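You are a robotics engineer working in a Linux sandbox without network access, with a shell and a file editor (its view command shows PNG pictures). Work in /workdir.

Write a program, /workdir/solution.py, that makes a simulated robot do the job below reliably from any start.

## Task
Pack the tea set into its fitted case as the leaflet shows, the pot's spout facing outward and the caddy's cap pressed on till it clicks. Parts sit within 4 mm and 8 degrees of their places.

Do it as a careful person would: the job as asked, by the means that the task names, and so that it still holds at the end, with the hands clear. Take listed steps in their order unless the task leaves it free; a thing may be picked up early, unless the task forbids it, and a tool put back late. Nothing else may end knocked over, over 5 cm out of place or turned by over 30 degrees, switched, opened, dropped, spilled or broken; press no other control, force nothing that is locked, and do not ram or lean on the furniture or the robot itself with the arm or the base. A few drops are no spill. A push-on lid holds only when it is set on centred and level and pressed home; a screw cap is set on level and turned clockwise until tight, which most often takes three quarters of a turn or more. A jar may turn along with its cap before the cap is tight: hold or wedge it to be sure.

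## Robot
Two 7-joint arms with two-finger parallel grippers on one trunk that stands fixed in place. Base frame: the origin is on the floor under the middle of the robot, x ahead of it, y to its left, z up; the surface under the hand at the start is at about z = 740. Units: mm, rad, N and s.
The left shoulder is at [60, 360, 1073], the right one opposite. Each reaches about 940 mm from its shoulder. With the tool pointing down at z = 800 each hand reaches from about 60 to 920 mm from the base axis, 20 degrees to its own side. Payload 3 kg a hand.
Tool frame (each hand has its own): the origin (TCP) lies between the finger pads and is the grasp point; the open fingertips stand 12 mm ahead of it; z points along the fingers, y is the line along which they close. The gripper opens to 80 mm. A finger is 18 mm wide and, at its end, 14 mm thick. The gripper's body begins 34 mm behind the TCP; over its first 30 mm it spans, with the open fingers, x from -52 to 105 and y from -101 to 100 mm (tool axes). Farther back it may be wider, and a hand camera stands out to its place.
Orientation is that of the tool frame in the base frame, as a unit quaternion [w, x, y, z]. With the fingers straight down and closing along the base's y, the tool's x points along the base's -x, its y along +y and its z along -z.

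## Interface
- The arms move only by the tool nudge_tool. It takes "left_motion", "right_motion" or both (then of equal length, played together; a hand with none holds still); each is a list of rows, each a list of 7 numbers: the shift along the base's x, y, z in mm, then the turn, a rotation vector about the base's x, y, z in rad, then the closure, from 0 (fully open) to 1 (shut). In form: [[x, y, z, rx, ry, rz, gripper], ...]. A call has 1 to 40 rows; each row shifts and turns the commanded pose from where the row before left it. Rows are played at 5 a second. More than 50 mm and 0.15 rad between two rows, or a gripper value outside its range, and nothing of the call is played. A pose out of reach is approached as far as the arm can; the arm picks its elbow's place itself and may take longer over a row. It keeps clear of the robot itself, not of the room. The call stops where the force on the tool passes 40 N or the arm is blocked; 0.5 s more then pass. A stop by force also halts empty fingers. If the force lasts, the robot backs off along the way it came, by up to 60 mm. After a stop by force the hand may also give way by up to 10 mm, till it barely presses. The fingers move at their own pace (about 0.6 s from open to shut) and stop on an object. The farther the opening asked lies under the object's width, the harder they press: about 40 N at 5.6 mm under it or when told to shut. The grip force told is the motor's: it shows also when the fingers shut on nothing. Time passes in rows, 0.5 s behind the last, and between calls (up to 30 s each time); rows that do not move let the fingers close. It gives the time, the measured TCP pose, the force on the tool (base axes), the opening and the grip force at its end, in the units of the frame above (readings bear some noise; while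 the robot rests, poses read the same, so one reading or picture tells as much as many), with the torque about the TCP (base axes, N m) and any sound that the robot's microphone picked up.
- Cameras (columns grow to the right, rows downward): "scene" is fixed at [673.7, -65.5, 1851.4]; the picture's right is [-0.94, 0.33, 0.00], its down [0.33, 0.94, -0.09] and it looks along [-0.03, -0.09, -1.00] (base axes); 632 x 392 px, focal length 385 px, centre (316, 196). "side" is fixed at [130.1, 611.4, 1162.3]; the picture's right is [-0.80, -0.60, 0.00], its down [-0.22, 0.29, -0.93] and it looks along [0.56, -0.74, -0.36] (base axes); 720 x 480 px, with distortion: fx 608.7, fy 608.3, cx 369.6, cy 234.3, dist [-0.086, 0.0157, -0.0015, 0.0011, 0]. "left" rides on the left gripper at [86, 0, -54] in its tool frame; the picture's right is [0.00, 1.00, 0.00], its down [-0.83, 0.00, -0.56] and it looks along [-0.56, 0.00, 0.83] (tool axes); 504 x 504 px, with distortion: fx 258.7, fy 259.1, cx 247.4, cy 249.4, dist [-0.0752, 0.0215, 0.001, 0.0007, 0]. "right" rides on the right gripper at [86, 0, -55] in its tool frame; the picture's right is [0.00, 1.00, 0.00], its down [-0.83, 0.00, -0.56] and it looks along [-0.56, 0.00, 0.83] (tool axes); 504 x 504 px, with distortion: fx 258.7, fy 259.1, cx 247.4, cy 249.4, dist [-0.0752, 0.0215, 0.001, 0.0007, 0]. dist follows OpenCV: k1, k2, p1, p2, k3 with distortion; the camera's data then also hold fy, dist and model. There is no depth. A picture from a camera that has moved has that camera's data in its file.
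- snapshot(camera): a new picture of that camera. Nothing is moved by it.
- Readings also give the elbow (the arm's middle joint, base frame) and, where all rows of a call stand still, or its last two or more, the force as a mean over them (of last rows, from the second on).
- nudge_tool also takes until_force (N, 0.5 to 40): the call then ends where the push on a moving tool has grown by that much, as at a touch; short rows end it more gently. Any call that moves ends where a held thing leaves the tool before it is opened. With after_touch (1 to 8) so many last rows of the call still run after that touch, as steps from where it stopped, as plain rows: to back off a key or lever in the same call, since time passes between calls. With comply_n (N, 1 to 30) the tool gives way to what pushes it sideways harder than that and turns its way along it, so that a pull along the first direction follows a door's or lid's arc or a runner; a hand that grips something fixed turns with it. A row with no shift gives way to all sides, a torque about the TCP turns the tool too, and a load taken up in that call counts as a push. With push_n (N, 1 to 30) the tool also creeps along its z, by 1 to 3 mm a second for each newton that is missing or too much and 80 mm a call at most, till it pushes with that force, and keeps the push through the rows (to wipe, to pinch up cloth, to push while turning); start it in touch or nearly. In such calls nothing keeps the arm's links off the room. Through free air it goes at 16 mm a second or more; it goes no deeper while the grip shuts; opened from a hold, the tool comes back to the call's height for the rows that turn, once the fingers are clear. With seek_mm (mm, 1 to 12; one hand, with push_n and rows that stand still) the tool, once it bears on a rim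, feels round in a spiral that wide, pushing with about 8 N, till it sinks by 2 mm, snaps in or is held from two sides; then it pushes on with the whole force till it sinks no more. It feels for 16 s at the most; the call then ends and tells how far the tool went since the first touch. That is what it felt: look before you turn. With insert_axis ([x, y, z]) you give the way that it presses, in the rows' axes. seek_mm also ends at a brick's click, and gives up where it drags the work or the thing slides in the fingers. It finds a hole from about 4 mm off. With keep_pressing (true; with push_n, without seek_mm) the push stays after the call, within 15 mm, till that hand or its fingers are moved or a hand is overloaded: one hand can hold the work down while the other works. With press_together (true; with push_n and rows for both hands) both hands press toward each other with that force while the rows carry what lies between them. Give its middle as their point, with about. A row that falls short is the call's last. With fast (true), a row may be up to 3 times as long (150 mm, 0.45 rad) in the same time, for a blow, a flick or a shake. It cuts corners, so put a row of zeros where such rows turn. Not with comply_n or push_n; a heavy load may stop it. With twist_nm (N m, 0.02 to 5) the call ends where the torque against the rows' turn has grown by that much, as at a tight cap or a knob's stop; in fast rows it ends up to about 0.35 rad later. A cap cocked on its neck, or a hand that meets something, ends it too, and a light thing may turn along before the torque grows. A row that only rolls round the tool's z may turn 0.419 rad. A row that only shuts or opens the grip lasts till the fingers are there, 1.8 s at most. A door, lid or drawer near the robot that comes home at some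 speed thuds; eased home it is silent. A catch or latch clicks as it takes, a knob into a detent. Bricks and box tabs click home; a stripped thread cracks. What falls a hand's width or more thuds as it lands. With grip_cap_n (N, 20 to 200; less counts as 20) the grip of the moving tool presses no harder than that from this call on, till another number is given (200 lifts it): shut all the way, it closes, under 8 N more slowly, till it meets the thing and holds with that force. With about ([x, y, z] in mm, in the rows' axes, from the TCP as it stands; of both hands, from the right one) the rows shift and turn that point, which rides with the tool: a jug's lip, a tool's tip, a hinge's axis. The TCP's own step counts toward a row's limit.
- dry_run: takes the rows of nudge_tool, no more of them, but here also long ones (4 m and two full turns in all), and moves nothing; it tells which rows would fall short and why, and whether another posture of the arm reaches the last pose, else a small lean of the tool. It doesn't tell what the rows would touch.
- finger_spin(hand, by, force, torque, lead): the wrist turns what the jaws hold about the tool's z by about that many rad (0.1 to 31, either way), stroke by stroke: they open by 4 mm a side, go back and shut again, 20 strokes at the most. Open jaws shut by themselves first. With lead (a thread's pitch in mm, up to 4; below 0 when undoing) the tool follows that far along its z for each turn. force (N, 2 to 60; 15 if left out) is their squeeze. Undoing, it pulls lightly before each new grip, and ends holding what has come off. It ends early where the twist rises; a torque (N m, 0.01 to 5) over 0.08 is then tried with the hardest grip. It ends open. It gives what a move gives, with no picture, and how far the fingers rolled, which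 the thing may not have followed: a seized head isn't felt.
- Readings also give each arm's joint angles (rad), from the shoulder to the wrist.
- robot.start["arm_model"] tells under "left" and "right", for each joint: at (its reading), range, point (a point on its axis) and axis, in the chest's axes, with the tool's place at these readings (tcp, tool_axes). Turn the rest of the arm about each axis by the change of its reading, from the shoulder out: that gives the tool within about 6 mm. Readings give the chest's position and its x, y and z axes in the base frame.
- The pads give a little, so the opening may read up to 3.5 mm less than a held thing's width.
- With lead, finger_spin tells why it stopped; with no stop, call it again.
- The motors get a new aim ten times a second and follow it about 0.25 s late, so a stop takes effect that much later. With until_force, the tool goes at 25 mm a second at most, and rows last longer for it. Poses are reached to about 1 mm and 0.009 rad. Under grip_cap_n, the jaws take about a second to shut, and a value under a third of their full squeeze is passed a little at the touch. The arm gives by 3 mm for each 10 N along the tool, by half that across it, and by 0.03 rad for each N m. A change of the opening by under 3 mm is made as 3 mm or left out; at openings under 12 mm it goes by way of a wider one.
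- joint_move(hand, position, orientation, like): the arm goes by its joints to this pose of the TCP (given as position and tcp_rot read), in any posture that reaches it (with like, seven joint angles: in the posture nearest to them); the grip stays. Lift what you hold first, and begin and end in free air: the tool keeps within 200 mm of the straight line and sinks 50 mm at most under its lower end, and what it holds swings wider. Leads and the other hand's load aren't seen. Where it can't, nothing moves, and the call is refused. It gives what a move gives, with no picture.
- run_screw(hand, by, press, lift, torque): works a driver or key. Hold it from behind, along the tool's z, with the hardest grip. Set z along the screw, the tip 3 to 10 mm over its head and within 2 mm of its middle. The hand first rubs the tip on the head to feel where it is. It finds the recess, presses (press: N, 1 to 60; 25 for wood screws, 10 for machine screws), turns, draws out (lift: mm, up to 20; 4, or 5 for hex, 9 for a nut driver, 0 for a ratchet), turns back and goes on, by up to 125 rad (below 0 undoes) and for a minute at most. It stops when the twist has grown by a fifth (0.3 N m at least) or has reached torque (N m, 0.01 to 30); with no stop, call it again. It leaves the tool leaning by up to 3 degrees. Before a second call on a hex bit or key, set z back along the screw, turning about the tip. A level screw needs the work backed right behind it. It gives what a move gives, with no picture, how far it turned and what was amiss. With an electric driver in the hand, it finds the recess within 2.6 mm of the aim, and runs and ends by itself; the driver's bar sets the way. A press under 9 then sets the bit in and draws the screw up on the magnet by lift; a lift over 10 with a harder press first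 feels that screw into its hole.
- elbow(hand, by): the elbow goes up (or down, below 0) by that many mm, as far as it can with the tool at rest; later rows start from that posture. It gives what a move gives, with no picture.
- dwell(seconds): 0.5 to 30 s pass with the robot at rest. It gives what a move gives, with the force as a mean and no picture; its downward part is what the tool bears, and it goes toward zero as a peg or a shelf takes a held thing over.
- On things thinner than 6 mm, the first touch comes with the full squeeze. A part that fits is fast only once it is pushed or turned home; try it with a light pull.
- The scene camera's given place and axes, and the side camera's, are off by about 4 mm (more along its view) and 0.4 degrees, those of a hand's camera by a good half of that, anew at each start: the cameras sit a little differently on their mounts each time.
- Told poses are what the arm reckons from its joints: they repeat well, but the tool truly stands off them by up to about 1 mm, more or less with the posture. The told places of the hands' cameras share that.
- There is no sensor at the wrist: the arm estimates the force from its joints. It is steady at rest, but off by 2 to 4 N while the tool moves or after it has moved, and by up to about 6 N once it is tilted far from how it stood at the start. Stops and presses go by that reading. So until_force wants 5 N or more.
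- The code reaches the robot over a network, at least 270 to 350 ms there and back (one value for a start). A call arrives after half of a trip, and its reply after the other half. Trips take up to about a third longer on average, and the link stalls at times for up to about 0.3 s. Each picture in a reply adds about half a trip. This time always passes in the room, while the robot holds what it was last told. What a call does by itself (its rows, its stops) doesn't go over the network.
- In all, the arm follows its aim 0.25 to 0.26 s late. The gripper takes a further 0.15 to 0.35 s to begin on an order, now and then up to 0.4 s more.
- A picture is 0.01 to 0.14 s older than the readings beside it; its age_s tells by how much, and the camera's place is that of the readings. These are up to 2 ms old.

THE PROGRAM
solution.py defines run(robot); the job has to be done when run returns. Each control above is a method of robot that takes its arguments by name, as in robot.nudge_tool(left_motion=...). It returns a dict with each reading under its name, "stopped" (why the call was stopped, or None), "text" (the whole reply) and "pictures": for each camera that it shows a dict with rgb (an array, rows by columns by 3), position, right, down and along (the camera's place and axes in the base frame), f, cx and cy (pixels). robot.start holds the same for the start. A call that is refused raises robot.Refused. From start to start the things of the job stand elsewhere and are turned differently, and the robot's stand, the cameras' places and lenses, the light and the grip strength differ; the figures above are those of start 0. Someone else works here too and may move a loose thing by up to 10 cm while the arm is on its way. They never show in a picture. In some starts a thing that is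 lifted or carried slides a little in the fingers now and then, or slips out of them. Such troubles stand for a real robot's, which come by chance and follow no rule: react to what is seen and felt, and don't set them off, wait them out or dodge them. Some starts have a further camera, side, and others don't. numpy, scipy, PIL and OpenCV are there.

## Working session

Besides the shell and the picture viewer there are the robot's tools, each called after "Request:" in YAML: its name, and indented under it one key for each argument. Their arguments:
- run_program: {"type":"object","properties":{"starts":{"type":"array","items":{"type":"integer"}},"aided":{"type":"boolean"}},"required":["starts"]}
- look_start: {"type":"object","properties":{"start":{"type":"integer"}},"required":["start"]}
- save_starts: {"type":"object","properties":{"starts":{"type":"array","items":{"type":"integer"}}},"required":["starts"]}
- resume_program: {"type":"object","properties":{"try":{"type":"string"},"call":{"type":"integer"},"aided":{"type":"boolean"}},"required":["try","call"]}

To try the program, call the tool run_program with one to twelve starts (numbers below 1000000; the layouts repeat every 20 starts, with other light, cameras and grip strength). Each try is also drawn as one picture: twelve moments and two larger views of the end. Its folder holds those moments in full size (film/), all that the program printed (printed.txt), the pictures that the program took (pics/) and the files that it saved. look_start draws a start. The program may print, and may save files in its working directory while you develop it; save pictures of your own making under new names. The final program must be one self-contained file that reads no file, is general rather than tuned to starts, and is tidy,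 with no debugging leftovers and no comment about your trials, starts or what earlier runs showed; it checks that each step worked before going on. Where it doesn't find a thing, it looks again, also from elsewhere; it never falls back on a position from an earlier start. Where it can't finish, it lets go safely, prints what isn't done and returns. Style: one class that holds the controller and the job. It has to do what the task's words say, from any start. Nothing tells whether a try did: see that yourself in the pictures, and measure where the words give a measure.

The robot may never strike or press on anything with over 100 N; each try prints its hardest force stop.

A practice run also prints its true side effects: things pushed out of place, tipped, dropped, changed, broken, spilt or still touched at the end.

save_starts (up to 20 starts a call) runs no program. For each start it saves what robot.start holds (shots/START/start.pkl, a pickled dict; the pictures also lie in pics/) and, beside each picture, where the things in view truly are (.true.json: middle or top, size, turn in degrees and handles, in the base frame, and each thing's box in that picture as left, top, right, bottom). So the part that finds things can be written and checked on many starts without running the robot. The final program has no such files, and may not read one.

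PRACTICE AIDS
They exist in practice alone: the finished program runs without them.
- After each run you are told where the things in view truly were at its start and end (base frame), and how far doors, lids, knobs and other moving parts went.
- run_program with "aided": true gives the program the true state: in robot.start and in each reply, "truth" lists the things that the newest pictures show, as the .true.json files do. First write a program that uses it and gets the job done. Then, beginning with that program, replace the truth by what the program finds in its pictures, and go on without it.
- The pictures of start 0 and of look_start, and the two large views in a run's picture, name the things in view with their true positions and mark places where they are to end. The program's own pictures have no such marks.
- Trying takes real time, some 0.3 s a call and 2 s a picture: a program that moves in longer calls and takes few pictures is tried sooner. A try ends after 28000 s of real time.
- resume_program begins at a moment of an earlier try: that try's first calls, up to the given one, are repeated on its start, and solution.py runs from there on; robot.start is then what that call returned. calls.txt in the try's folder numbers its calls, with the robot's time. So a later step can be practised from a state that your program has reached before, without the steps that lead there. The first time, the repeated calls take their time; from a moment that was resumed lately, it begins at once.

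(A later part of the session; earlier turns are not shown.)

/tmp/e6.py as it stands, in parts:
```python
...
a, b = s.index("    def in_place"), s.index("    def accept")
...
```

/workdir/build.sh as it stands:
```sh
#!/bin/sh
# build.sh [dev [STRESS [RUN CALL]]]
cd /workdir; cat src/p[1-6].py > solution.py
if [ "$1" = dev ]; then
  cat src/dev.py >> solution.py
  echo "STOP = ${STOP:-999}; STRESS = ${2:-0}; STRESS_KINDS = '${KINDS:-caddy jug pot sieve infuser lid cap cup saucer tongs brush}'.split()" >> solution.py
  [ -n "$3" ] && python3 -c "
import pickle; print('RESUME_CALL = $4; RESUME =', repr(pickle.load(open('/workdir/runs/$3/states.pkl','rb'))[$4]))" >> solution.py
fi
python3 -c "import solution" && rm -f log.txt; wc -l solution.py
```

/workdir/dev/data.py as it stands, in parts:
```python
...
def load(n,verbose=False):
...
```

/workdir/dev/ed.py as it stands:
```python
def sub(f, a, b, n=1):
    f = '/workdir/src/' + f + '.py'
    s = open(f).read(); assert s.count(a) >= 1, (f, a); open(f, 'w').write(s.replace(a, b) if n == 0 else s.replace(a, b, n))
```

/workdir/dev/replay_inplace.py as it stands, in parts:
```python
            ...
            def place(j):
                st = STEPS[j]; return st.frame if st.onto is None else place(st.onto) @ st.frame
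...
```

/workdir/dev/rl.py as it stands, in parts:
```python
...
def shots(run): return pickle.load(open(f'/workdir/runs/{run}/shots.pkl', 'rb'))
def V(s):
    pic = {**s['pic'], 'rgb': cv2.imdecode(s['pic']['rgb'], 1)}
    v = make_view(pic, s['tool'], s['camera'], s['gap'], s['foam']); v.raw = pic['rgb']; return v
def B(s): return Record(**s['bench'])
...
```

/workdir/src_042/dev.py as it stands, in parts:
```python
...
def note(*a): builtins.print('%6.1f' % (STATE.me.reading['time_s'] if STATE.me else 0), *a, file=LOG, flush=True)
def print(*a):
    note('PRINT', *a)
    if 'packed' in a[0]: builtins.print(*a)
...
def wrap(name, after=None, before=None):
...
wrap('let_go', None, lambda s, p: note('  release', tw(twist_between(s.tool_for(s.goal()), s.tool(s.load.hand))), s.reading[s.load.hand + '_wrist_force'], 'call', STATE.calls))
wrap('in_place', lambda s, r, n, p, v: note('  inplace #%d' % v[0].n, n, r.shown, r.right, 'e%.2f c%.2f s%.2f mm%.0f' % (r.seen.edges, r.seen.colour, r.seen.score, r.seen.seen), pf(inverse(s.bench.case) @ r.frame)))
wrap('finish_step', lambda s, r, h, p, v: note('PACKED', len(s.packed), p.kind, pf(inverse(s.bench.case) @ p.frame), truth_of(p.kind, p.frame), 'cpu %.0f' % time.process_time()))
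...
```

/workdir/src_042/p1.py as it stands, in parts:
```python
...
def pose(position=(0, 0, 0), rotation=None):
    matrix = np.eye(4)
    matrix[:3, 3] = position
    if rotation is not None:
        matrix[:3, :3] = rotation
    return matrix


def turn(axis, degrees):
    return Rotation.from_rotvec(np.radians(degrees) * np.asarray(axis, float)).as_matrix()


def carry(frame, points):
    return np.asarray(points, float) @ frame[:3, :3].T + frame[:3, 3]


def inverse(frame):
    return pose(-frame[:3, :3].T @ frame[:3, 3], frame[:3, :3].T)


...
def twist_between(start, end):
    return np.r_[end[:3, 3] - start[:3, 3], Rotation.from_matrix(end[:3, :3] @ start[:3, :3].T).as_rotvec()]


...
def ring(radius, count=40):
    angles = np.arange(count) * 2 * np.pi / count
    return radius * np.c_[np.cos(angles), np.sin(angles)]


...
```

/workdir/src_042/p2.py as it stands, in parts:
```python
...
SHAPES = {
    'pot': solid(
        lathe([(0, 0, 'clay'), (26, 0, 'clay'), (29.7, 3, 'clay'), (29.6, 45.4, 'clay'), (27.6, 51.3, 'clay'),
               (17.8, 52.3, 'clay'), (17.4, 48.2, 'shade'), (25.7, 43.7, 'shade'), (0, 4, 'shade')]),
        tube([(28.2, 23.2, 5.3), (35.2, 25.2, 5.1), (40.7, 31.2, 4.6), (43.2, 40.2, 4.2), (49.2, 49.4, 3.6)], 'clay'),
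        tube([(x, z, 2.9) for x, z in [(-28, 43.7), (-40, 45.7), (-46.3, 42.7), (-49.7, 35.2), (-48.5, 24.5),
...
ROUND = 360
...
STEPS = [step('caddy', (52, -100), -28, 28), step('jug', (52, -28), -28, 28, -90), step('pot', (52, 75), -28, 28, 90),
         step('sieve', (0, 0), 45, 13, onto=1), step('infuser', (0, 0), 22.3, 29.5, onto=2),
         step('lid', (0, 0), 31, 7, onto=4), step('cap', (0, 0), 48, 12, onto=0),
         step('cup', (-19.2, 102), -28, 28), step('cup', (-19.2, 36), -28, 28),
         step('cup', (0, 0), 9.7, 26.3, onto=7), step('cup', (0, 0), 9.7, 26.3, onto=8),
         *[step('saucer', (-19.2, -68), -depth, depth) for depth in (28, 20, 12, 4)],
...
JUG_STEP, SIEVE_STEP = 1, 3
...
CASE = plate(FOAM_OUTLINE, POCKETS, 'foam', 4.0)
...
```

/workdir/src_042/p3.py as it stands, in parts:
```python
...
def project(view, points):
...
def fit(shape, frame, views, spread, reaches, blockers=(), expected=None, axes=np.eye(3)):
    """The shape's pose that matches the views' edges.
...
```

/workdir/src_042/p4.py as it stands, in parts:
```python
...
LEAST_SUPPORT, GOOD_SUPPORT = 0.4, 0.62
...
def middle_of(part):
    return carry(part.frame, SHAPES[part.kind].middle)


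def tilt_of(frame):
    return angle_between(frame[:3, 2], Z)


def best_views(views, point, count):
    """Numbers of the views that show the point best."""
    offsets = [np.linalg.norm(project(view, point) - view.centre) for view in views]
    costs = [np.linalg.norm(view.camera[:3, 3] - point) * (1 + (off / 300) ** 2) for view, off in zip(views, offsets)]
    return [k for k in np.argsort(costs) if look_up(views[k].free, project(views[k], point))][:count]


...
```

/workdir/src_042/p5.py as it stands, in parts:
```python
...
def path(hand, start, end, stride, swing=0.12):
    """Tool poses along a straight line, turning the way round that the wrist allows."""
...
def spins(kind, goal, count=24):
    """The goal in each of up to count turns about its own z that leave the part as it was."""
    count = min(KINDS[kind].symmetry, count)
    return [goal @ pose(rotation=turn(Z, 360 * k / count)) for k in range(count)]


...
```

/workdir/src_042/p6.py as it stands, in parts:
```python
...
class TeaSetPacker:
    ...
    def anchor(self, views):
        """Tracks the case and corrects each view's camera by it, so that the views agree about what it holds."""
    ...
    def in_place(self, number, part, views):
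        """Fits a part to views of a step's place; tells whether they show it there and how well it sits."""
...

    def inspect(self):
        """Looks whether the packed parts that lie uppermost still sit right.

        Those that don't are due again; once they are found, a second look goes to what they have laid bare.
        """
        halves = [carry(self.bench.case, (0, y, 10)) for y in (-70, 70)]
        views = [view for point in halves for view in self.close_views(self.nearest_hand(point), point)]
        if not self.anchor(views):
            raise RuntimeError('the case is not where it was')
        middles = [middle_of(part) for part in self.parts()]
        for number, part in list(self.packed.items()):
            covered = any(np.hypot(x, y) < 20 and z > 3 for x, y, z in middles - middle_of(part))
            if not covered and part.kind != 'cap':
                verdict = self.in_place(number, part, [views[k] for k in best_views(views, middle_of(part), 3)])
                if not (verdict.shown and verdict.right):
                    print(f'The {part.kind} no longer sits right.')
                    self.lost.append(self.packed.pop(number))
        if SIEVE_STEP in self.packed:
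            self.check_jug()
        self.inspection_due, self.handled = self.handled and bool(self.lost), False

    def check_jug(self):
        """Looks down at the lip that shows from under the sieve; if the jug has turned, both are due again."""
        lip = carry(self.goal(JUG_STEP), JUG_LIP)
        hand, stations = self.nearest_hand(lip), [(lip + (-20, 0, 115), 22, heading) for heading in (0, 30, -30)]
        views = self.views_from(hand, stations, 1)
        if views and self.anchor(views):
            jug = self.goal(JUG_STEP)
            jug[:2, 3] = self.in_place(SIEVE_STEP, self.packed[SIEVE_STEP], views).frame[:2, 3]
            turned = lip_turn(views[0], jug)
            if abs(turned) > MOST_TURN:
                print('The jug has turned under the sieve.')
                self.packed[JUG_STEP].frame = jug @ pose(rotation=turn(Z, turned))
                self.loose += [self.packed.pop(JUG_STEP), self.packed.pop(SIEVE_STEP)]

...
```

```bash
cd /workdir/dev && cat > tilt.py <<'EOF'
import sys, glob, re, os
import rl
from rl import *
def cases():
    out = []
    for d in sorted(glob.glob('/workdir/runs/0[34]*/shots.pkl')):
        run = d.split('/')[-2]; S = shots(run)
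        for i, s in enumerate(S):
            T = [t for t in s['truth'] or [] if t['name'].endswith('sieve')]
            if T and s['packed'] >= 4 and not s['load'] and s['bench']:
                t = T[0]; b = B(s); goal = b.case @ STEPS[1].frame @ STEPS[3].frame; c = carry(goal, SHAPES['sieve'].middle * Z)
                off = np.array(t['centre']) - c; cam = s['camera'][:3, 3]
                if np.linalg.norm(off) < 16 and np.linalg.norm(cam - c) < 250 and np.linalg.norm(project(V(s), c) - 250) < 170:
                    bad = t['tilt'] > 4 or off[2] > 2.5
                    if bad or i % 9 == 0: out.append((run, i, bad, t['tilt'], off, goal, s))
    return out
if not os.path.exists('tilt.pkl'): pickle.dump(cases(), open('tilt.pkl', 'wb'))
C = pickle.load(open('tilt.pkl', 'rb'))
def verdict(f, s, goal):
    v = V(s); b = B(s); bl = [(SHAPES[k], fr) for k, fr in s['parts'] if k != 'sieve']
    seen = fit(CASE, b.case, [v], (3, 3, 2, 0.3, 0.3, 0.5), (5, 4, 2, 1.5), bl); v.camera = b.case @ inverse(seen) @ v.camera
    sup, fr = f('sieve', goal, [v], bl + [(CASE, b.case)])
    m = pose(SHAPES['sieve'].middle * Z); e = twist_between(goal @ m, fr @ m)
    ok = sup.edges > 0.49 and np.linalg.norm(e[:2]) < 3.2 and np.degrees(np.linalg.norm(e[3:5])) < 7 and np.linalg.norm(e[:3]) < 3.5
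    return ok, sup.edges, tilt_of(fr), e[:3]
if __name__ == '__main__':
    print(sum(c[2] for c in C), 'bad', sum(not c[2] for c in C), 'good'); E = []
    for run, i, bad, tilt, off, goal, s in C:
        ok, e, t, d = verdict(fit_at_goal, s, goal)
        if bad or not ok: print(run, i, 'true t%d' % tilt, off, '| ok' if ok else '| NO', 'e%.2f t%.0f' % (e, t), d)
        else: E.append(e)
    print('good edges', np.percentile(np.array(E) * 100, [0, 5, 25, 50]))
EOF
time OMP_NUM_THREADS=1 python3 tilt.py | awk 'NR==1 || NR%2==0 || /good|\| ok/' | head -70
```

```text
98 bad 59 good
041_start133 146 true t10 [ 1.  -1.9  4.8] | NO e0.88 t9 [ 1.3 -3.3  4.9]
041_start133 168 true t10 [ 0.9 -3.1  5.1] | NO e0.80 t10 [ 1.5 -2.7  4.9]
041_start133 171 true t10 [ 1.2 -3.1  4.9] | NO e0.84 t10 [ 1.1 -3.3  5.2]
041_start133 173 true t10 [ 1.3 -3.   4.7] | NO e0.63 t7 [ 0.6 -3.2  5.8]
041_start133 175 true t10 [ 1.3 -3.   4.7] | ok e0.65 t3 [ 0.2 -1.9  2.5]
041_start133 178 true t10 [ 1.  -3.1  4.9] | ok e0.76 t7 [ 0.8 -2.1  2.3]
041_start133 180 true t10 [ 1.  -3.1  4.9] | NO e0.89 t10 [ 1.1 -3.1  5.1]
042_start144 122 true t13 [0.8 4.2 7. ] | ok e0.51 t2 [0.8 1.8 0.5]
042_start144 135 true t13 [1.1 3.5 6.7] | NO e0.64 t14 [0.4 4.2 6. ]
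042_start144 156 true t13 [0.5 4.3 7.1] | NO e0.65 t15 [-0.6  2.8  7.8]
042_start144 179 true t13 [0.5 4.2 7.1] | NO e0.60 t14 [-0.6  2.6  7.9]
042_start144 180 true t13 [0.5 4.2 7.1] | ok e0.66 t2 [2.4 0.7 0.3]
042_start144 182 true t13 [0.7 3.9 7.1] | NO e0.65 t8 [2.1 3.4 4.5]
042_start144 183 true t13 [0.7 3.9 7.1] | ok e0.49 t3 [ 0.6  2.1 -0.7]
042_start144 184 true t13 [0.7 3.8 7. ] | NO e0.59 t7 [2.4 3.3 3.7]
042_start144 186 true t13 [0.7 3.8 7. ] | NO e0.91 t12 [1.2 4.2 6. ]
042_start144 187 true t13 [0.7 3.8 7. ] | ok e0.52 t4 [ 0.9  1.6 -0.5]
042_start144 188 true t13 [0.6 3.8 7. ] | NO e0.44 t3 [1.1 1.5 0.4]
042_start144 190 true t13 [0.6 3.8 7. ] | ok e0.65 t2 [2.4 0.8 0.5]
042_start144 193 true t13 [0.8 3.7 7.1] | ok e0.49 t4 [ 0.8  1.8 -0.8]
042_start144 195 true t13 [0.6 3.8 7. ] | NO e0.83 t13 [1.5 3.8 6.1]
042_start144 197 true t13 [0.6 3.8 7. ] | ok e0.51 t4 [ 0.9  1.5 -0.6]
042_start144 199 true t13 [0.7 3.8 7. ] | ok e0.51 t4 [ 0.7  2.  -0.7]
042_start144 201 true t13 [0.6 3.8 6.8] | NO e0.83 t13 [1.5 3.7 6.2]
042_start144 203 true t13 [0.6 3.8 6.8] | NO e0.59 t1 [0.4 2.  3.2]
042_start144 205 true t13 [0.6 4.  6.9] | ok e0.52 t4 [ 0.2  1.8 -0.5]
042_start144 207 true t13 [0.6 4.  6.9] | NO e0.49 t3 [ 1.   3.2 -0.5]
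042_start146 86 true t20 [-2.1  4.9  7.5] | NO e0.53 t11 [-0.8  1.   6.5]
042_start146 88 true t20 [-2.1  4.9  7.5] | NO e0.76 t19 [0.7 1.1 2.4]
042_start146 91 true t20 [-2.3  5.   7.8] | NO e0.50 t12 [0.4 2.6 3.8]
042_start146 93 true t20 [-2.4  4.9  7.8] | NO e0.63 t13 [-1.7  5.2  6.3]
042_start146 95 true t20 [-2.4  4.9  7.8] | NO e0.48 t0 [-0.2  2.   0.9]
042_start146 97 true t20 [-2.2  5.1  7.9] | NO e0.48 t11 [-1.2 -0.8  7.9]
042_start146 100 true t20 [-2.3  5.   8. ] | NO e0.49 t2 [-0.3  1.7  1.5]
042_start146 102 true t20 [-2.3  5.   8. ] | NO e0.69 t27 [-1.1  1.2  8.6]
042_start146 132 true t31 [-0.6 -5.9  8.7] | NO e0.47 t16 [ 2.4 -3.7  0.2]
042_start146 144 true t31 [-0.5 -6.7  9. ] | NO e0.41 t18 [-2.5  2.2  7.6]
042_start146 156 true t31 [-0.1 -6.7  8.9] | NO e0.43 t20 [-0.9 -0.   7.2]
042_start146 179 true t31 [-0.2 -7.2  8.9] | NO e0.56 t28 [ 1.  -0.5  4.9]
042_start146 180 true t31 [-0.2 -7.2  8.9] | ok e0.50 t1 [ 1.1 -1.   1.2]
042_start146 182 true t31 [-0.2 -7.   9. ] | NO e0.42 t6 [ 1.  -1.5  4.5]
042_start146 184 true t31 [-0.2 -7.1  8.8] | NO e0.44 t15 [-0.2 -0.1  5.9]
042_start146 186 true t31 [-0.2 -7.1  8.8] | NO e0.61 t1 [ 0.1 -3.6  3.8]
042_start146 188 true t31 [-0.3 -6.9  8.8] | NO e0.39 t17 [-4.1  1.   9.4]
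042_start146 190 true t31 [-0.3 -6.9  8.8] | NO e0.49 t0 [ 0.6 -1.8  2.4]
042_start146 193 true t31 [-0.3 -6.9  8.9] | NO e0.39 t12 [-0.6 -2.6 16. ]
042_start146 195 true t31 [-0.3 -6.9  8.9] | NO e0.30 t15 [-1.3 -0.1 10.2]
042_start153 86 true t23 [5.4 1.8 7.7] | NO e0.62 t28 [-0.7  1.2 10.7]
042_start153 88 true t23 [5.4 1.8 7.7] | ok e0.67 t2 [2.5 0.1 0.9]
042_start153 90 true t23 [5.3 1.8 7.8] | ok e0.52 t2 [ 1.9  0.1 -0.3]
042_start153 91 true t23 [5.3 1.8 7.8] | NO e0.58 t5 [ 3.5  8.3 -7.4]
042_start153 93 true t23 [5.5 1.6 7.8] | NO e0.67 t28 [ 0.9 -3.2 10.9]
042_start153 94 true t23 [5.5 1.6 7.8] | ok e0.72 t2 [2.7 0.4 0.6]
042_start153 96 true t23 [5.2 1.7 7.8] | NO e0.44 t2 [1.3 1.6 0. ]
042_start153 98 true t23 [5.2 1.7 7.8] | NO e0.57 t23 [-1.1 -2.2 10.6]
good edges [73.9 75.2 80.1 84.3]
real	1m1.348s
user	1m0.023s
sys	0m1.240s
```

```bash
cd /workdir/dev && python3 - <<'EOF'
from ed import sub
sub('p4', """    if max(seen.edges for seen, _ in fits) < 0.72:
        for side, rise in product(np.c_[ring(1, 8), np.zeros(8)], (0, 6, 12)):
            tilt = np.degrees(np.arctan2(rise, (SHAPES[kind].corners @ side).max()))
            start = goal @ pose(rise * Z + (3 * side if rise == 0 else 0), turn(np.cross(side, Z), tilt))
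""", """    if max(seen.edges for seen, _ in fits) < 0.8:
        for side, (shift, rise) in product(np.c_[ring(1, 8), np.zeros(8)], CATCHES):
            tilt = np.degrees(np.arctan2(rise, (SHAPES[kind].corners @ side).max()))
            start = goal @ pose(shift * side + rise * Z, turn(np.cross(side, Z), tilt))
""")
sub('p4', "LEAST_SUPPORT, GOOD_SUPPORT = 0.4, 0.62\n", """LEAST_SUPPORT, GOOD_SUPPORT = 0.4, 0.62
# How far aside and how high the foot of a part may be that has caught on the rim of its place.
CATCHES = ((3, 0), (0, 6), (0, 12), (6, 6), (9, 9), (12, 12))
""")
EOF
time OMP_NUM_THREADS=1 python3 tilt.py > o1; grep -c "| NO" o1; grep "| ok\|good\|true t0" o1;  awk '/NO/{for(i=1;i<=NF;i++) if ($i ~ /^e0/) print $4, substr($i,2,3)}' o1 | sort | uniq -c | tr '\n' ';'
```

```text
96
98 bad 59 good
041_start133 178 true t10 [ 1.  -3.1  4.9] | ok e0.76 t7 [ 0.8 -2.1  2.3]
042_start153 94 true t23 [5.5 1.6 7.8] | ok e0.72 t2 [2.7 0.4 0.6]
good edges [73.9 75.2 80.1 84.3]
      1 t10 0.7;     11 t10 0.8;      7 t13 0.7;     25 t13 0.8;      2 t13 0.9;      4 t20 0.7;     12 t20 0.8;      1 t20 0.9;      9 t23 0.8;      3 t23 0.9;      1 t31 0.6;      9 t31 0.7;     11 t31 0.8;
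real	1m12.353s
user	1m11.537s
sys	0m0.804s
```

```bash
cd /workdir/dev && cat > falsealarm.py <<'EOF'
import sys, glob, re, collections
from rl import *
old = {}; exec(''.join(open(f'/workdir/src_042/p{i}.py').read() for i in range(1, 6)), old)
def nominal(b, n): st = STEPS[n]; return (b.case if st.onto is None else nominal(b, st.onto)) @ st.frame
N = collections.Counter(); E = collections.defaultdict(list)
for d in sorted(sum((glob.glob(f'/workdir/runs/{p}') for p in sys.argv[1:]), [])):
    run = d.split('/')[-1]; S = shots(run)
    for m in re.finditer(r'inplace #(\d+) (\d+) True True', open(d + '/log.txt').read()):
        i, n = int(m[1]), int(m[2]); s = S[i]; b = B(s); kind = STEPS[n].kind; goal = nominal(b, n)
        mine = min((p for p in s['parts'] if p[0] == kind), key=lambda p: np.linalg.norm(p[1][:3, 3] - goal[:3, 3]), default=None)
        if mine is None: continue
        goal = max(spins(kind, goal, ROUND), key=lambda each: np.sum(each * mine[1]))
        v = V(s); bl = [(SHAPES[k], fr) for k, fr in s['parts'] if fr is not mine[1]]
        seen = fit(CASE, b.case, [v], (3, 3, 2, 0.3, 0.3, 0.5), (5, 4, 2, 1.5), bl + [(SHAPES[kind], mine[1])]); v.camera = b.case @ inverse(seen) @ v.camera
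        r = []
        for f in (old['fit_at_goal'], fit_at_goal):
            sup, fr = f(kind, goal, [v], bl + [(CASE, b.case)])
            mm = pose(SHAPES[kind].middle * Z); e = twist_between(goal @ mm, fr @ mm)
            r.append((sup.edges > 0.49 and np.linalg.norm(e[:2]) < 3.2 and np.degrees(np.linalg.norm(e[3:])) < 7 and np.linalg.norm(e[:3]) < 3.5, sup.edges, tilt_of(fr), e[:3]))
        N[kind, bool(r[0][0]), bool(r[1][0])] += 1; E[kind].append(r[0][1])
        if r[0][0] != r[1][0]: print(run, i, n, kind, *['%s e%.2f t%.0f %s' % x for x in r], flush=True)
print(sorted(N.items())); print({k: np.round(np.percentile(v, [0, 10, 50]) * 100).tolist() for k, v in E.items()})
EOF
export OMP_NUM_THREADS=1 OPENBLAS_NUM_THREADS=1; (timeout 560 python3 falsealarm.py '041*' > o1 2>&1 & timeout 560 python3 falsealarm.py '042*' > o2 2>&1; wait); cat o1 o2
```

```text
[(('brush', True, True), 26), (('caddy', True, True), 12), (('cap', True, True), 12), (('cup', True, True), 76), (('infuser', True, True), 12), (('jug', True, True), 12), (('lid', True, True), 38), (('pot', True, True), 12), (('saucer', True, True), 62), (('sieve', True, True), 61), (('tongs', True, True), 26)]
{'caddy': [74.0, 74.0, 76.0], 'jug': [74.0, 76.0, 77.0], 'pot': [69.0, 70.0, 72.0], 'sieve': [71.0, 75.0, 83.0], 'infuser': [85.0, 85.0, 86.0], 'lid': [57.0, 66.0, 73.0], 'cap': [70.0, 71.0, 72.0], 'cup': [66.0, 69.0, 72.0], 'saucer': [54.0, 59.0, 74.0], 'tongs': [74.0, 81.0, 84.0], 'brush': [65.0, 76.0, 83.0]}
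042_start141 152 15 tongs False e0.87 t13 [-0.4 -0.3  2. ] True e0.83 t0 [-1.4 -0.2 -0. ]
042_start146 180 15 tongs False e0.86 t12 [-0.4 -0.1  2.7] True e0.75 t1 [-0.4 -0.8 -2.6]
042_start146 190 15 tongs False e0.87 t12 [-0.3  0.5  2.1] True e0.77 t1 [-0.7 -0.8 -1.8]
042_start146 202 15 tongs False e0.87 t12 [-0.4  0.1  2.6] True e0.78 t1 [-0.7 -0.9 -2. ]
042_start153 176 15 tongs False e0.87 t11 [-0.1  0.1  2.4] True e0.86 t1 [-1.1  0.3  0.3]
[(('brush', True, True), 28), (('caddy', True, True), 12), (('cap', True, True), 12), (('cup', True, True), 80), (('infuser', True, True), 12), (('jug', True, True), 12), (('lid', True, True), 42), (('pot', True, True), 12), (('saucer', True, True), 64), (('sieve', True, True), 60), (('tongs', False, True), 5), (('tongs', True, True), 23)]
{'caddy': [72.0, 73.0, 75.0], 'jug': [74.0, 76.0, 79.0], 'pot': [66.0, 71.0, 73.0], 'sieve': [65.0, 76.0, 85.0], 'infuser': [80.0, 82.0, 86.0], 'lid': [59.0, 62.0, 72.0], 'cap': [70.0, 70.0, 73.0], 'cup': [66.0, 70.0, 73.0], 'saucer': [52.0, 59.0, 75.0], 'tongs': [74.0, 80.0, 85.0], 'brush': [70.0, 75.0, 83.0]}
```

```bash
cd /workdir/dev && cat > endtilt.py <<'EOF'
import sys, glob
from rl import *
for d in sorted(sum((glob.glob(f'/workdir/runs/{p}') for p in sys.argv[1:]), [])):
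    run = d.split('/')[-1]; S = shots(run); b = B(S[-1]); out = {}
    for s in S[-6:]:
        for t in s['truth'] or []:
            c = carry(inverse(b.case), np.array(t['centre'], float)); out[(t['name'].split()[-1], round(c[0] / 20), round(c[1] / 30), round(t['centre'][2]))] = t['tilt']
    print(run, len(out), {k[0] + str(k[3]): v for k, v in out.items() if v > 1})
EOF
python3 endtilt.py '039*' '040*' '041*' '042*'; grep -h "inplace #\(180\|190\|202\) 15" ../runs/042_start146/log.txt
```

```text
039_start60 16 {}
039_start61 16 {}
039_start62 16 {}
039_start63 16 {}
039_start64 16 {}
039_start71 16 {}
040_start65 16 {}
040_start66 16 {}
040_start67 16 {}
040_start68 16 {}
040_start69 16 {}
040_start70 16 {'infuser759': 82, 'saucer749': 10}
040_start72 16 {}
040_start73 16 {}
040_start75 17 {'tongs747': 90, 'tongs820': 90}
040_start76 16 {}
041_start128 16 {}
041_start129 16 {}
041_start130 16 {}
041_start131 16 {}
041_start132 16 {}
041_start133 16 {}
041_start134 16 {}
041_start135 16 {}
041_start136 16 {}
041_start137 16 {}
041_start138 16 {}
041_start139 16 {}
042_start140 16 {}
042_start141 16 {}
042_start142 16 {}
042_start143 16 {}
042_start144 16 {}
042_start145 16 {}
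042_start146 16 {}
042_start147 16 {}
042_start150 16 {}
042_start153 16 {}
042_start158 16 {}
042_start166 16 {}
1341.0   inplace #180 15 True True e0.86 c0.73 s0.84 mm1224 [-77.9  68.6 -11.3] t1.1 y-89
1396.5   inplace #190 15 True True e0.85 c0.71 s0.81 mm1234 [-77.9  68.6 -11.2] t1.3 y-89
1468.0   inplace #202 15 True True e0.86 c0.72 s0.83 mm1241 [-77.9  68.6 -11.3] t1.3 y-89
```

```bash
cd /workdir && f() { grep -v "^ *[0-9.]* *\(case\|gap\|inplace\|dry\|-- att\)" runs/$1/log.txt | awk -v a=$2 -v b=$3 '$1>a && $1<b' | cut -c1-175; echo; }; f 042_start150 350 640; f 042_start158 380 560; grep RELAY runs/042_start147/log.txt runs/042_start143/log.txt | cut -c20-150
```

```text
 352.4   release [-0.4  0.7  1.5 -0.3 -0.1  0.1] [-0.2, -0.3, 1.5] call 182
 360.1 PACKED 4 sieve [ 52.4 -28.4  17.8] t0.4 y-0 | truth d[ 0.7 -0.7  0.7] t0 y-166.0 cpu 50
 376.3 plan 4 infuser left RELAY [651.1 397.  755.2] c25.1 lean 27 38 tilt 82 17 w41 open 57 head -4 -90 call 189
 390.7   study #60 True [727.1 445.1 756.6] t82.0 y86 s0.59 e0.64 | truth d[-0.  -0.3  0.3] t82 y88.0
 390.7 plan 4 infuser left RELAY [651.1 397.  755.2] c25.1 lean 27 38 tilt 82 17 w41 open 57 head -4 -90 call 197
 407.8   study #61 True [727.1 445.  756.5] t82.0 y86 s0.58 e0.62 | truth d[-0.  -0.3  0.2] t82 y88.0
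 413.8   study #62 True [727.3 445.3 756.1] t82.0 y86 s0.62 e0.67 | truth d[ 0.2 -0.2 -0.3] t82 y88.0
 417.8    stop 206 left stopped in row 5 (left hand): the held thing left the tool; the commanded pose is now the measured one [752.1, 443.3, 793.8] [0.8, 0.4, 0.7] gap 29.4 [
 421.7 PRINT Setback: the infuser slipped out of the fingers.
 433.0   near [746.  443.6 782.9] #65 []
 433.0 refound [('infuser', '[735.5 465.1 756.2] t82.0 y96', 0.52, '| truth d[ 0.4  0.  -0.1] t82 y81.0')] []
 433.0 plan 4 infuser left RELAY [615.1 535.4 740.3] c24.7 lean 18 64 tilt 82 0 w41 open 57 head -174 90 call 218
 460.7   study #67 True [734.7 464.9 756.2] t82.0 y96 s0.64 e0.71 | truth d[-0.4 -0.3 -0.1] t82 y81.0
 460.7 plan 4 infuser left RELAY [615.1 535.4 740.3] c24.6 lean 18 64 tilt 82 0 w41 open 57 head -174 90 call 225
 478.1   study #68 True [734.8 465.  756.6] t82.0 y96 s0.69 e0.73 | truth d[-0.3 -0.2  0.3] t82 y81.0
 484.3   study #69 True [734.  464.6 756.1] t82.0 y96 s0.76 e0.82 | truth d[-1.1 -0.4 -0.2] t82 y81.0
 505.0   armroom 192 sink 187 [-22.1  36.2 -14.9  92.9  54.9 101.4  37.3]
 505.0   armroom 192 sink 187 [-22.1  36.2 -14.9  92.9  54.9 101.4  37.3]
 514.0   load #70 [-0.3  0.1 -0.1  0.   0.   0.3] e0.83 gap 40.2 err [   8.5 -410.5   15.4    0.1    0.1   -0.2]
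 519.6   release [ -9.1 410.1 -41.4  -0.1  -0.   -0.2] [-1.6, 1.7, 1.8] call 241
 524.8 plan 4 infuser left direct c3.2 lean 0 0 tilt 0 0 w41 open 57 head -45 -45 call 245
 539.4   study #71 True [616.7 535.2 739.9] t0.0 y2 s0.67 e0.70 | truth d[ 0.7 -0.8  0. ] t0 y-63.0
 539.4 plan 4 infuser left direct c3.2 lean 0 0 tilt 0 0 w41 open 57 head -28 -30 call 249
 548.2   study #72 True [616.8 535.3 739.8] t0.0 y3 s0.71 e0.75 | truth d[ 0.8 -0.7 -0.1] t0 y-63.0
 553.9   study #73 True [616.8 535.3 740.2] t0.0 y0 s0.72 e0.76 | truth d[ 0.8 -0.7  0.4] t0 y-63.0
 565.2   load #74 [-0.3  0.1  0.1  0.1 -0.2 -0. ] e0.74 gap 39.9 err [ -0.1  -0.1 -43.9   0.4   0.6  -0. ]
 568.0   load #75 [-0.  -0.   0.1  0.1  0.  -0. ] e0.75 gap 39.9 err [ -0.1  -0.1 -33.8   0.1  -0.2  -0.2]
 574.8   release [ 0.3 -0.3  0.3  0.  -0.2  0.2] [0.2, -0.5, 1.0] call 264
 581.9 PACKED 5 infuser [51.3 75.3 -5.5] t0.2 y0 | truth d[-0.5  0.1  0.6] t0 y-66.0 cpu 99
 581.9 plan 5 lid left direct c1.7 lean 0 0 tilt 0 0 w13 open 29 head -60 -60 call 270
 588.8   study #77 True [577.4 249.7 749.4] t0.0 y-0 s0.77 e0.83 | truth d[-0.6 -0.3  0.5] t0 y-90.0
 588.8 plan 5 lid left direct c1.7 lean 0 0 tilt 0 0 w13 open 29 head -60 -60 call 274
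 597.1   study #78 True [577.3 249.8 749.7] t0.0 y1 s0.76 e0.82 | truth d[-0.7 -0.2  0.8] t0 y-90.0
 602.6   study #79 True [577.2 250.1 749.7] t0.0 y1 s0.71 e0.80 | truth d[-0.8  0.1  0.8] t0 y-90.0
 611.4   load #80 [ 0.3  0.1 -0.1  0.  -0.   0. ] e0.77 gap 11.9 err [ -0.1  -0.5 -20.2   0.1   0.4   0.3]
 614.1   load #81 [ 0.1  0.  -0.1  0.  -0.   0. ] e0.74 gap 11.9 err [  0.1   0.4 -11.6   0.3  -0.1   0.2]
 618.7   release [ 0.3  0.3  0.9 -0.3  0.1 -0.1] [0.0, 0.9, 0.3] call 289
 625.9 PACKED 6 lid [52.  73.4 25.5] t0.7 y0 | truth d[-0.  -0.9  0.8] t0 y-91.0 cpu 101
 631.2 plan 6 cap right direct c4.3 lean 0 0 tilt 0 0 w45 open 61 head 18 45 call 296
 639.9   study #83 True [ 677.9 -246.7  749.6] t0.0 y3 s0.77 e0.83 
 639.9 plan 6 cap right direct c4.2 lean 0 0 tilt 0 0 w45 open 61 head 18 45 call 300

 381.4   release [-0.2 -0.4  1.7 -0.2  0.4  0. ] [-1.2, 0.4, 0.3] call 204
 388.3 PACKED 4 sieve [ 50.8 -28.8  17.6] t0.2 y15 | truth d[-0.3  0.6  0.8] t0 y20.0 cpu 54
 404.6 plan 4 infuser left RELAY [643.1 435.9 740.4] c20.6 lean 27 55 tilt 82 0 w41 open 57 head -87 -90 call 211
 417.8   study #67 True [763.1 385.1 756.2] t82.0 y-176 s0.70 e0.74 | truth d[ 0.1 -1.  -0.1] t82 y-178.0
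 417.8 plan 4 infuser left RELAY [643.1 435.9 740.4] c20.6 lean 27 55 tilt 82 0 w41 open 57 head -87 -90 call 218
 434.5   study #68 True [763.2 385.3 756.6] t82.0 y-177 s0.76 e0.80 | truth d[ 0.1 -0.8  0.2] t82 y-178.0
 441.0   study #69 True [763.8 384.9 756.5] t82.0 y-176 s0.80 e0.86 | truth d[ 0.5 -1.2  0.1] t82 y-178.0
 452.8   armroom 113 sink 189 [  1.2  21.3   5.9 113.8 -61.5  71.6 -47.4]
 454.0   armroom 113 sink 189 [  1.1  21.3   5.9 113.8 -61.5  71.5 -47.4]
 454.0 PRINT Setback: the left arm has no room to come down.
 458.7   armroom 131 sink 189 [  0.8  22.    4.  110.1 -33.3  95.1 -28.3]
 458.7   armroom 131 sink 189 [  0.8  22.    4.  110.1 -33.3  95.1 -28.3]
 467.6   load #70 [-0.1 -0.   0.  -0.  -0.1 -0.6] e0.81 gap 40.4 err [ 190.3 -412.    17.8    0.     0.4    0.3]
 470.1    stop 237 left stopped in row 10 (left hand): the force on the tool changed by as much as was asked; the commanded pose now lies on the row's line, as far along as th
 473.2   release [-188.9  409.9  -40.7   -0.     0.    -0.4] [-0.7, -2.7, 0.0] call 237
 478.2 plan 4 infuser left direct c4.1 lean 0 0 tilt 0 0 w41 open 57 head -58 -60 call 241
 488.6   study #71 True [536.3 435.  740.2] t0.0 y-135 s0.69 e0.73 | truth d[0.3 0.  0.3] t0 y-146.0
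 488.6 plan 4 infuser left direct c4.1 lean 0 0 tilt 0 0 w41 open 57 head -60 -60 call 245
 496.8   study #72 True [536.4 435.1 740.2] t0.0 y-139 s0.63 e0.73 | truth d[0.4 0.1 0.3] t0 y-146.0
 502.3   study #73 True [536.5 435.3 740.3] t0.0 y-137 s0.69 e0.76 | truth d[0.5 0.3 0.5] t0 y-146.0
 513.7   load #74 [-0.5 -0.3  0.2 -0.1 -0.2  0. ] e0.77 gap 39.9 err [  0.1   0.3 -43.   -0.1  -0.1  -0.1]
 516.2   load #75 [-0.2 -0.1  0.1  0.  -0.1  0. ] e0.77 gap 39.9 err [ -0.9   0.2 -34.3  -0.   -0.1  -0. ]
 518.2   load #76 [-0.1  0.   0.1 -0.  -0.1  0. ] e0.79 gap 39.9 err [  0.3   0.4 -33.2   0.   -0.    0. ]
 524.7   release [ 0.1  0.4  0.5 -0.  -0.1 -0. ] [0.8, -1.1, -0.8] call 262
 532.0 PACKED 5 infuser [52.  75.8 -5.8] t0.4 y-135 | truth d[-0.1 -0.3  0.8] t0 y-142.0 cpu 79
 532.0 plan 5 lid left direct c2.6 lean 0 0 tilt 0 0 w13 open 29 head -73 -75 call 268
 538.5   study #78 True [677.5 149.7 749.4] t0.0 y2 s0.74 e0.83 | truth d[-0.5 -0.3  0.5] t0 y-90.0
 538.5 plan 5 lid left direct c2.6 lean 0 0 tilt 0 0 w13 open 29 head -73 -75 call 272
 546.4   study #79 True [677.8 149.8 749.5] t0.0 y3 s0.71 e0.80 | truth d[-0.2 -0.2  0.6] t0 y-90.0
 551.8   study #80 True [677.9 150.3 749.6] t0.0 y4 s0.69 e0.81 | truth d[-0.1  0.3  0.7] t0 y-90.0

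og.txt: 373.6 plan 4 infuser left RELAY [686.4 436.  740.7] c19.8 lean 27 55 tilt 82 0 w41 open 57 head -92 -90 call 190
og.txt: 386.2 plan 4 infuser left RELAY [686.4 436.  740.7] c19.8 lean 27 55 tilt 82 0 w41 open 57 head -91 -90 call 197
og.txt: 917.7 plan 12 saucer left RELAY [359.7 217.3 779.2] c37.2 lean 27 84 tilt 180 69 w50 open 66 head -43 -135 call 449
og.txt: 973.9 plan 13 saucer left RELAY [359.7 181.3 779.2] c37.2 lean 27 84 tilt 180 69 w50 open 66 head -92 -135 call 478
og.txt:1033.3 plan 14 saucer left RELAY [395.7 181.3 779.2] c37.2 lean 27 84 tilt 180 69 w50 open 66 head -96 -135 call 506
og.txt: 879.8 plan 12 saucer left RELAY [361.6 220.1 740.6] c17.7 lean 18 18 tilt 0 0 w65 open 80 head -57 -45 call 452
og.txt: 887.6 plan 12 saucer left RELAY [361.6 220.1 740.6] c17.7 lean 18 18 tilt 0 0 w65 open 80 head -57 -45 call 456
og.txt: 969.4 plan 13 saucer left RELAY [358.9 181.4 779.2] c37.3 lean 27 84 tilt 180 69 w50 open 66 head -92 -135 call 499
og.txt:1030.0 plan 14 saucer left RELAY [394.9 181.4 779.2] c37.2 lean 27 84 tilt 180 69 w50 open 66 head -96 -135 call 527
og.txt:1107.5 plan 15 tongs right RELAY [ 361.6 -175.9  740.6] c10.5 lean 0 0 tilt 0 0 w14 open 30 head -15 0 call 563
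```

```bash
cd /workdir/dev && python3 - <<'EOF'
from ed import sub
sub('p6', """    def inspect(self):
""", '''    def recheck(self, number, views):
        """The pose in which the views show a packed part; None if it no longer sits right and is due again."""
        part = self.packed[number]
        verdict = self.in_place(number, part, [views[k] for k in best_views(views, middle_of(part), 3)])
        if verdict.shown and verdict.right:
            return verdict.frame
        print(f'The {part.kind} no longer sits right.')
        self.lost.append(self.packed.pop(number))
        return None

    def inspect(self):
''')
sub('p6', """                verdict = self.in_place(number, part, [views[k] for k in best_views(views, middle_of(part), 3)])
                if not (verdict.shown and verdict.right):
                    print(f'The {part.kind} no longer sits right.')
                    self.lost.append(self.packed.pop(number))
""", """                self.recheck(number, views)
""")
sub('p6', """        if views and self.anchor(views):
            jug = self.goal(JUG_STEP)
            jug[:2, 3] = self.in_place(SIEVE_STEP, self.packed[SIEVE_STEP], views).frame[:2, 3]
""", """        sieve = self.recheck(SIEVE_STEP, views) if views and self.anchor(views) else None
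        if sieve is not None:
            jug = self.goal(JUG_STEP)
            jug[:2, 3] = sieve[:2, 3]
""")
sub('dev', "wrap('in_place', lambda s, r, n, p, v: note(", "wrap('in_place', lambda s, r, n, p, v: v and note(")
EOF
cd .. && ./build.sh dev 0.08 && awk 'length > 120' src/p[1-6].py; rm -rf src_043; cp -r src src_043
```

```text
2020 solution.py
```

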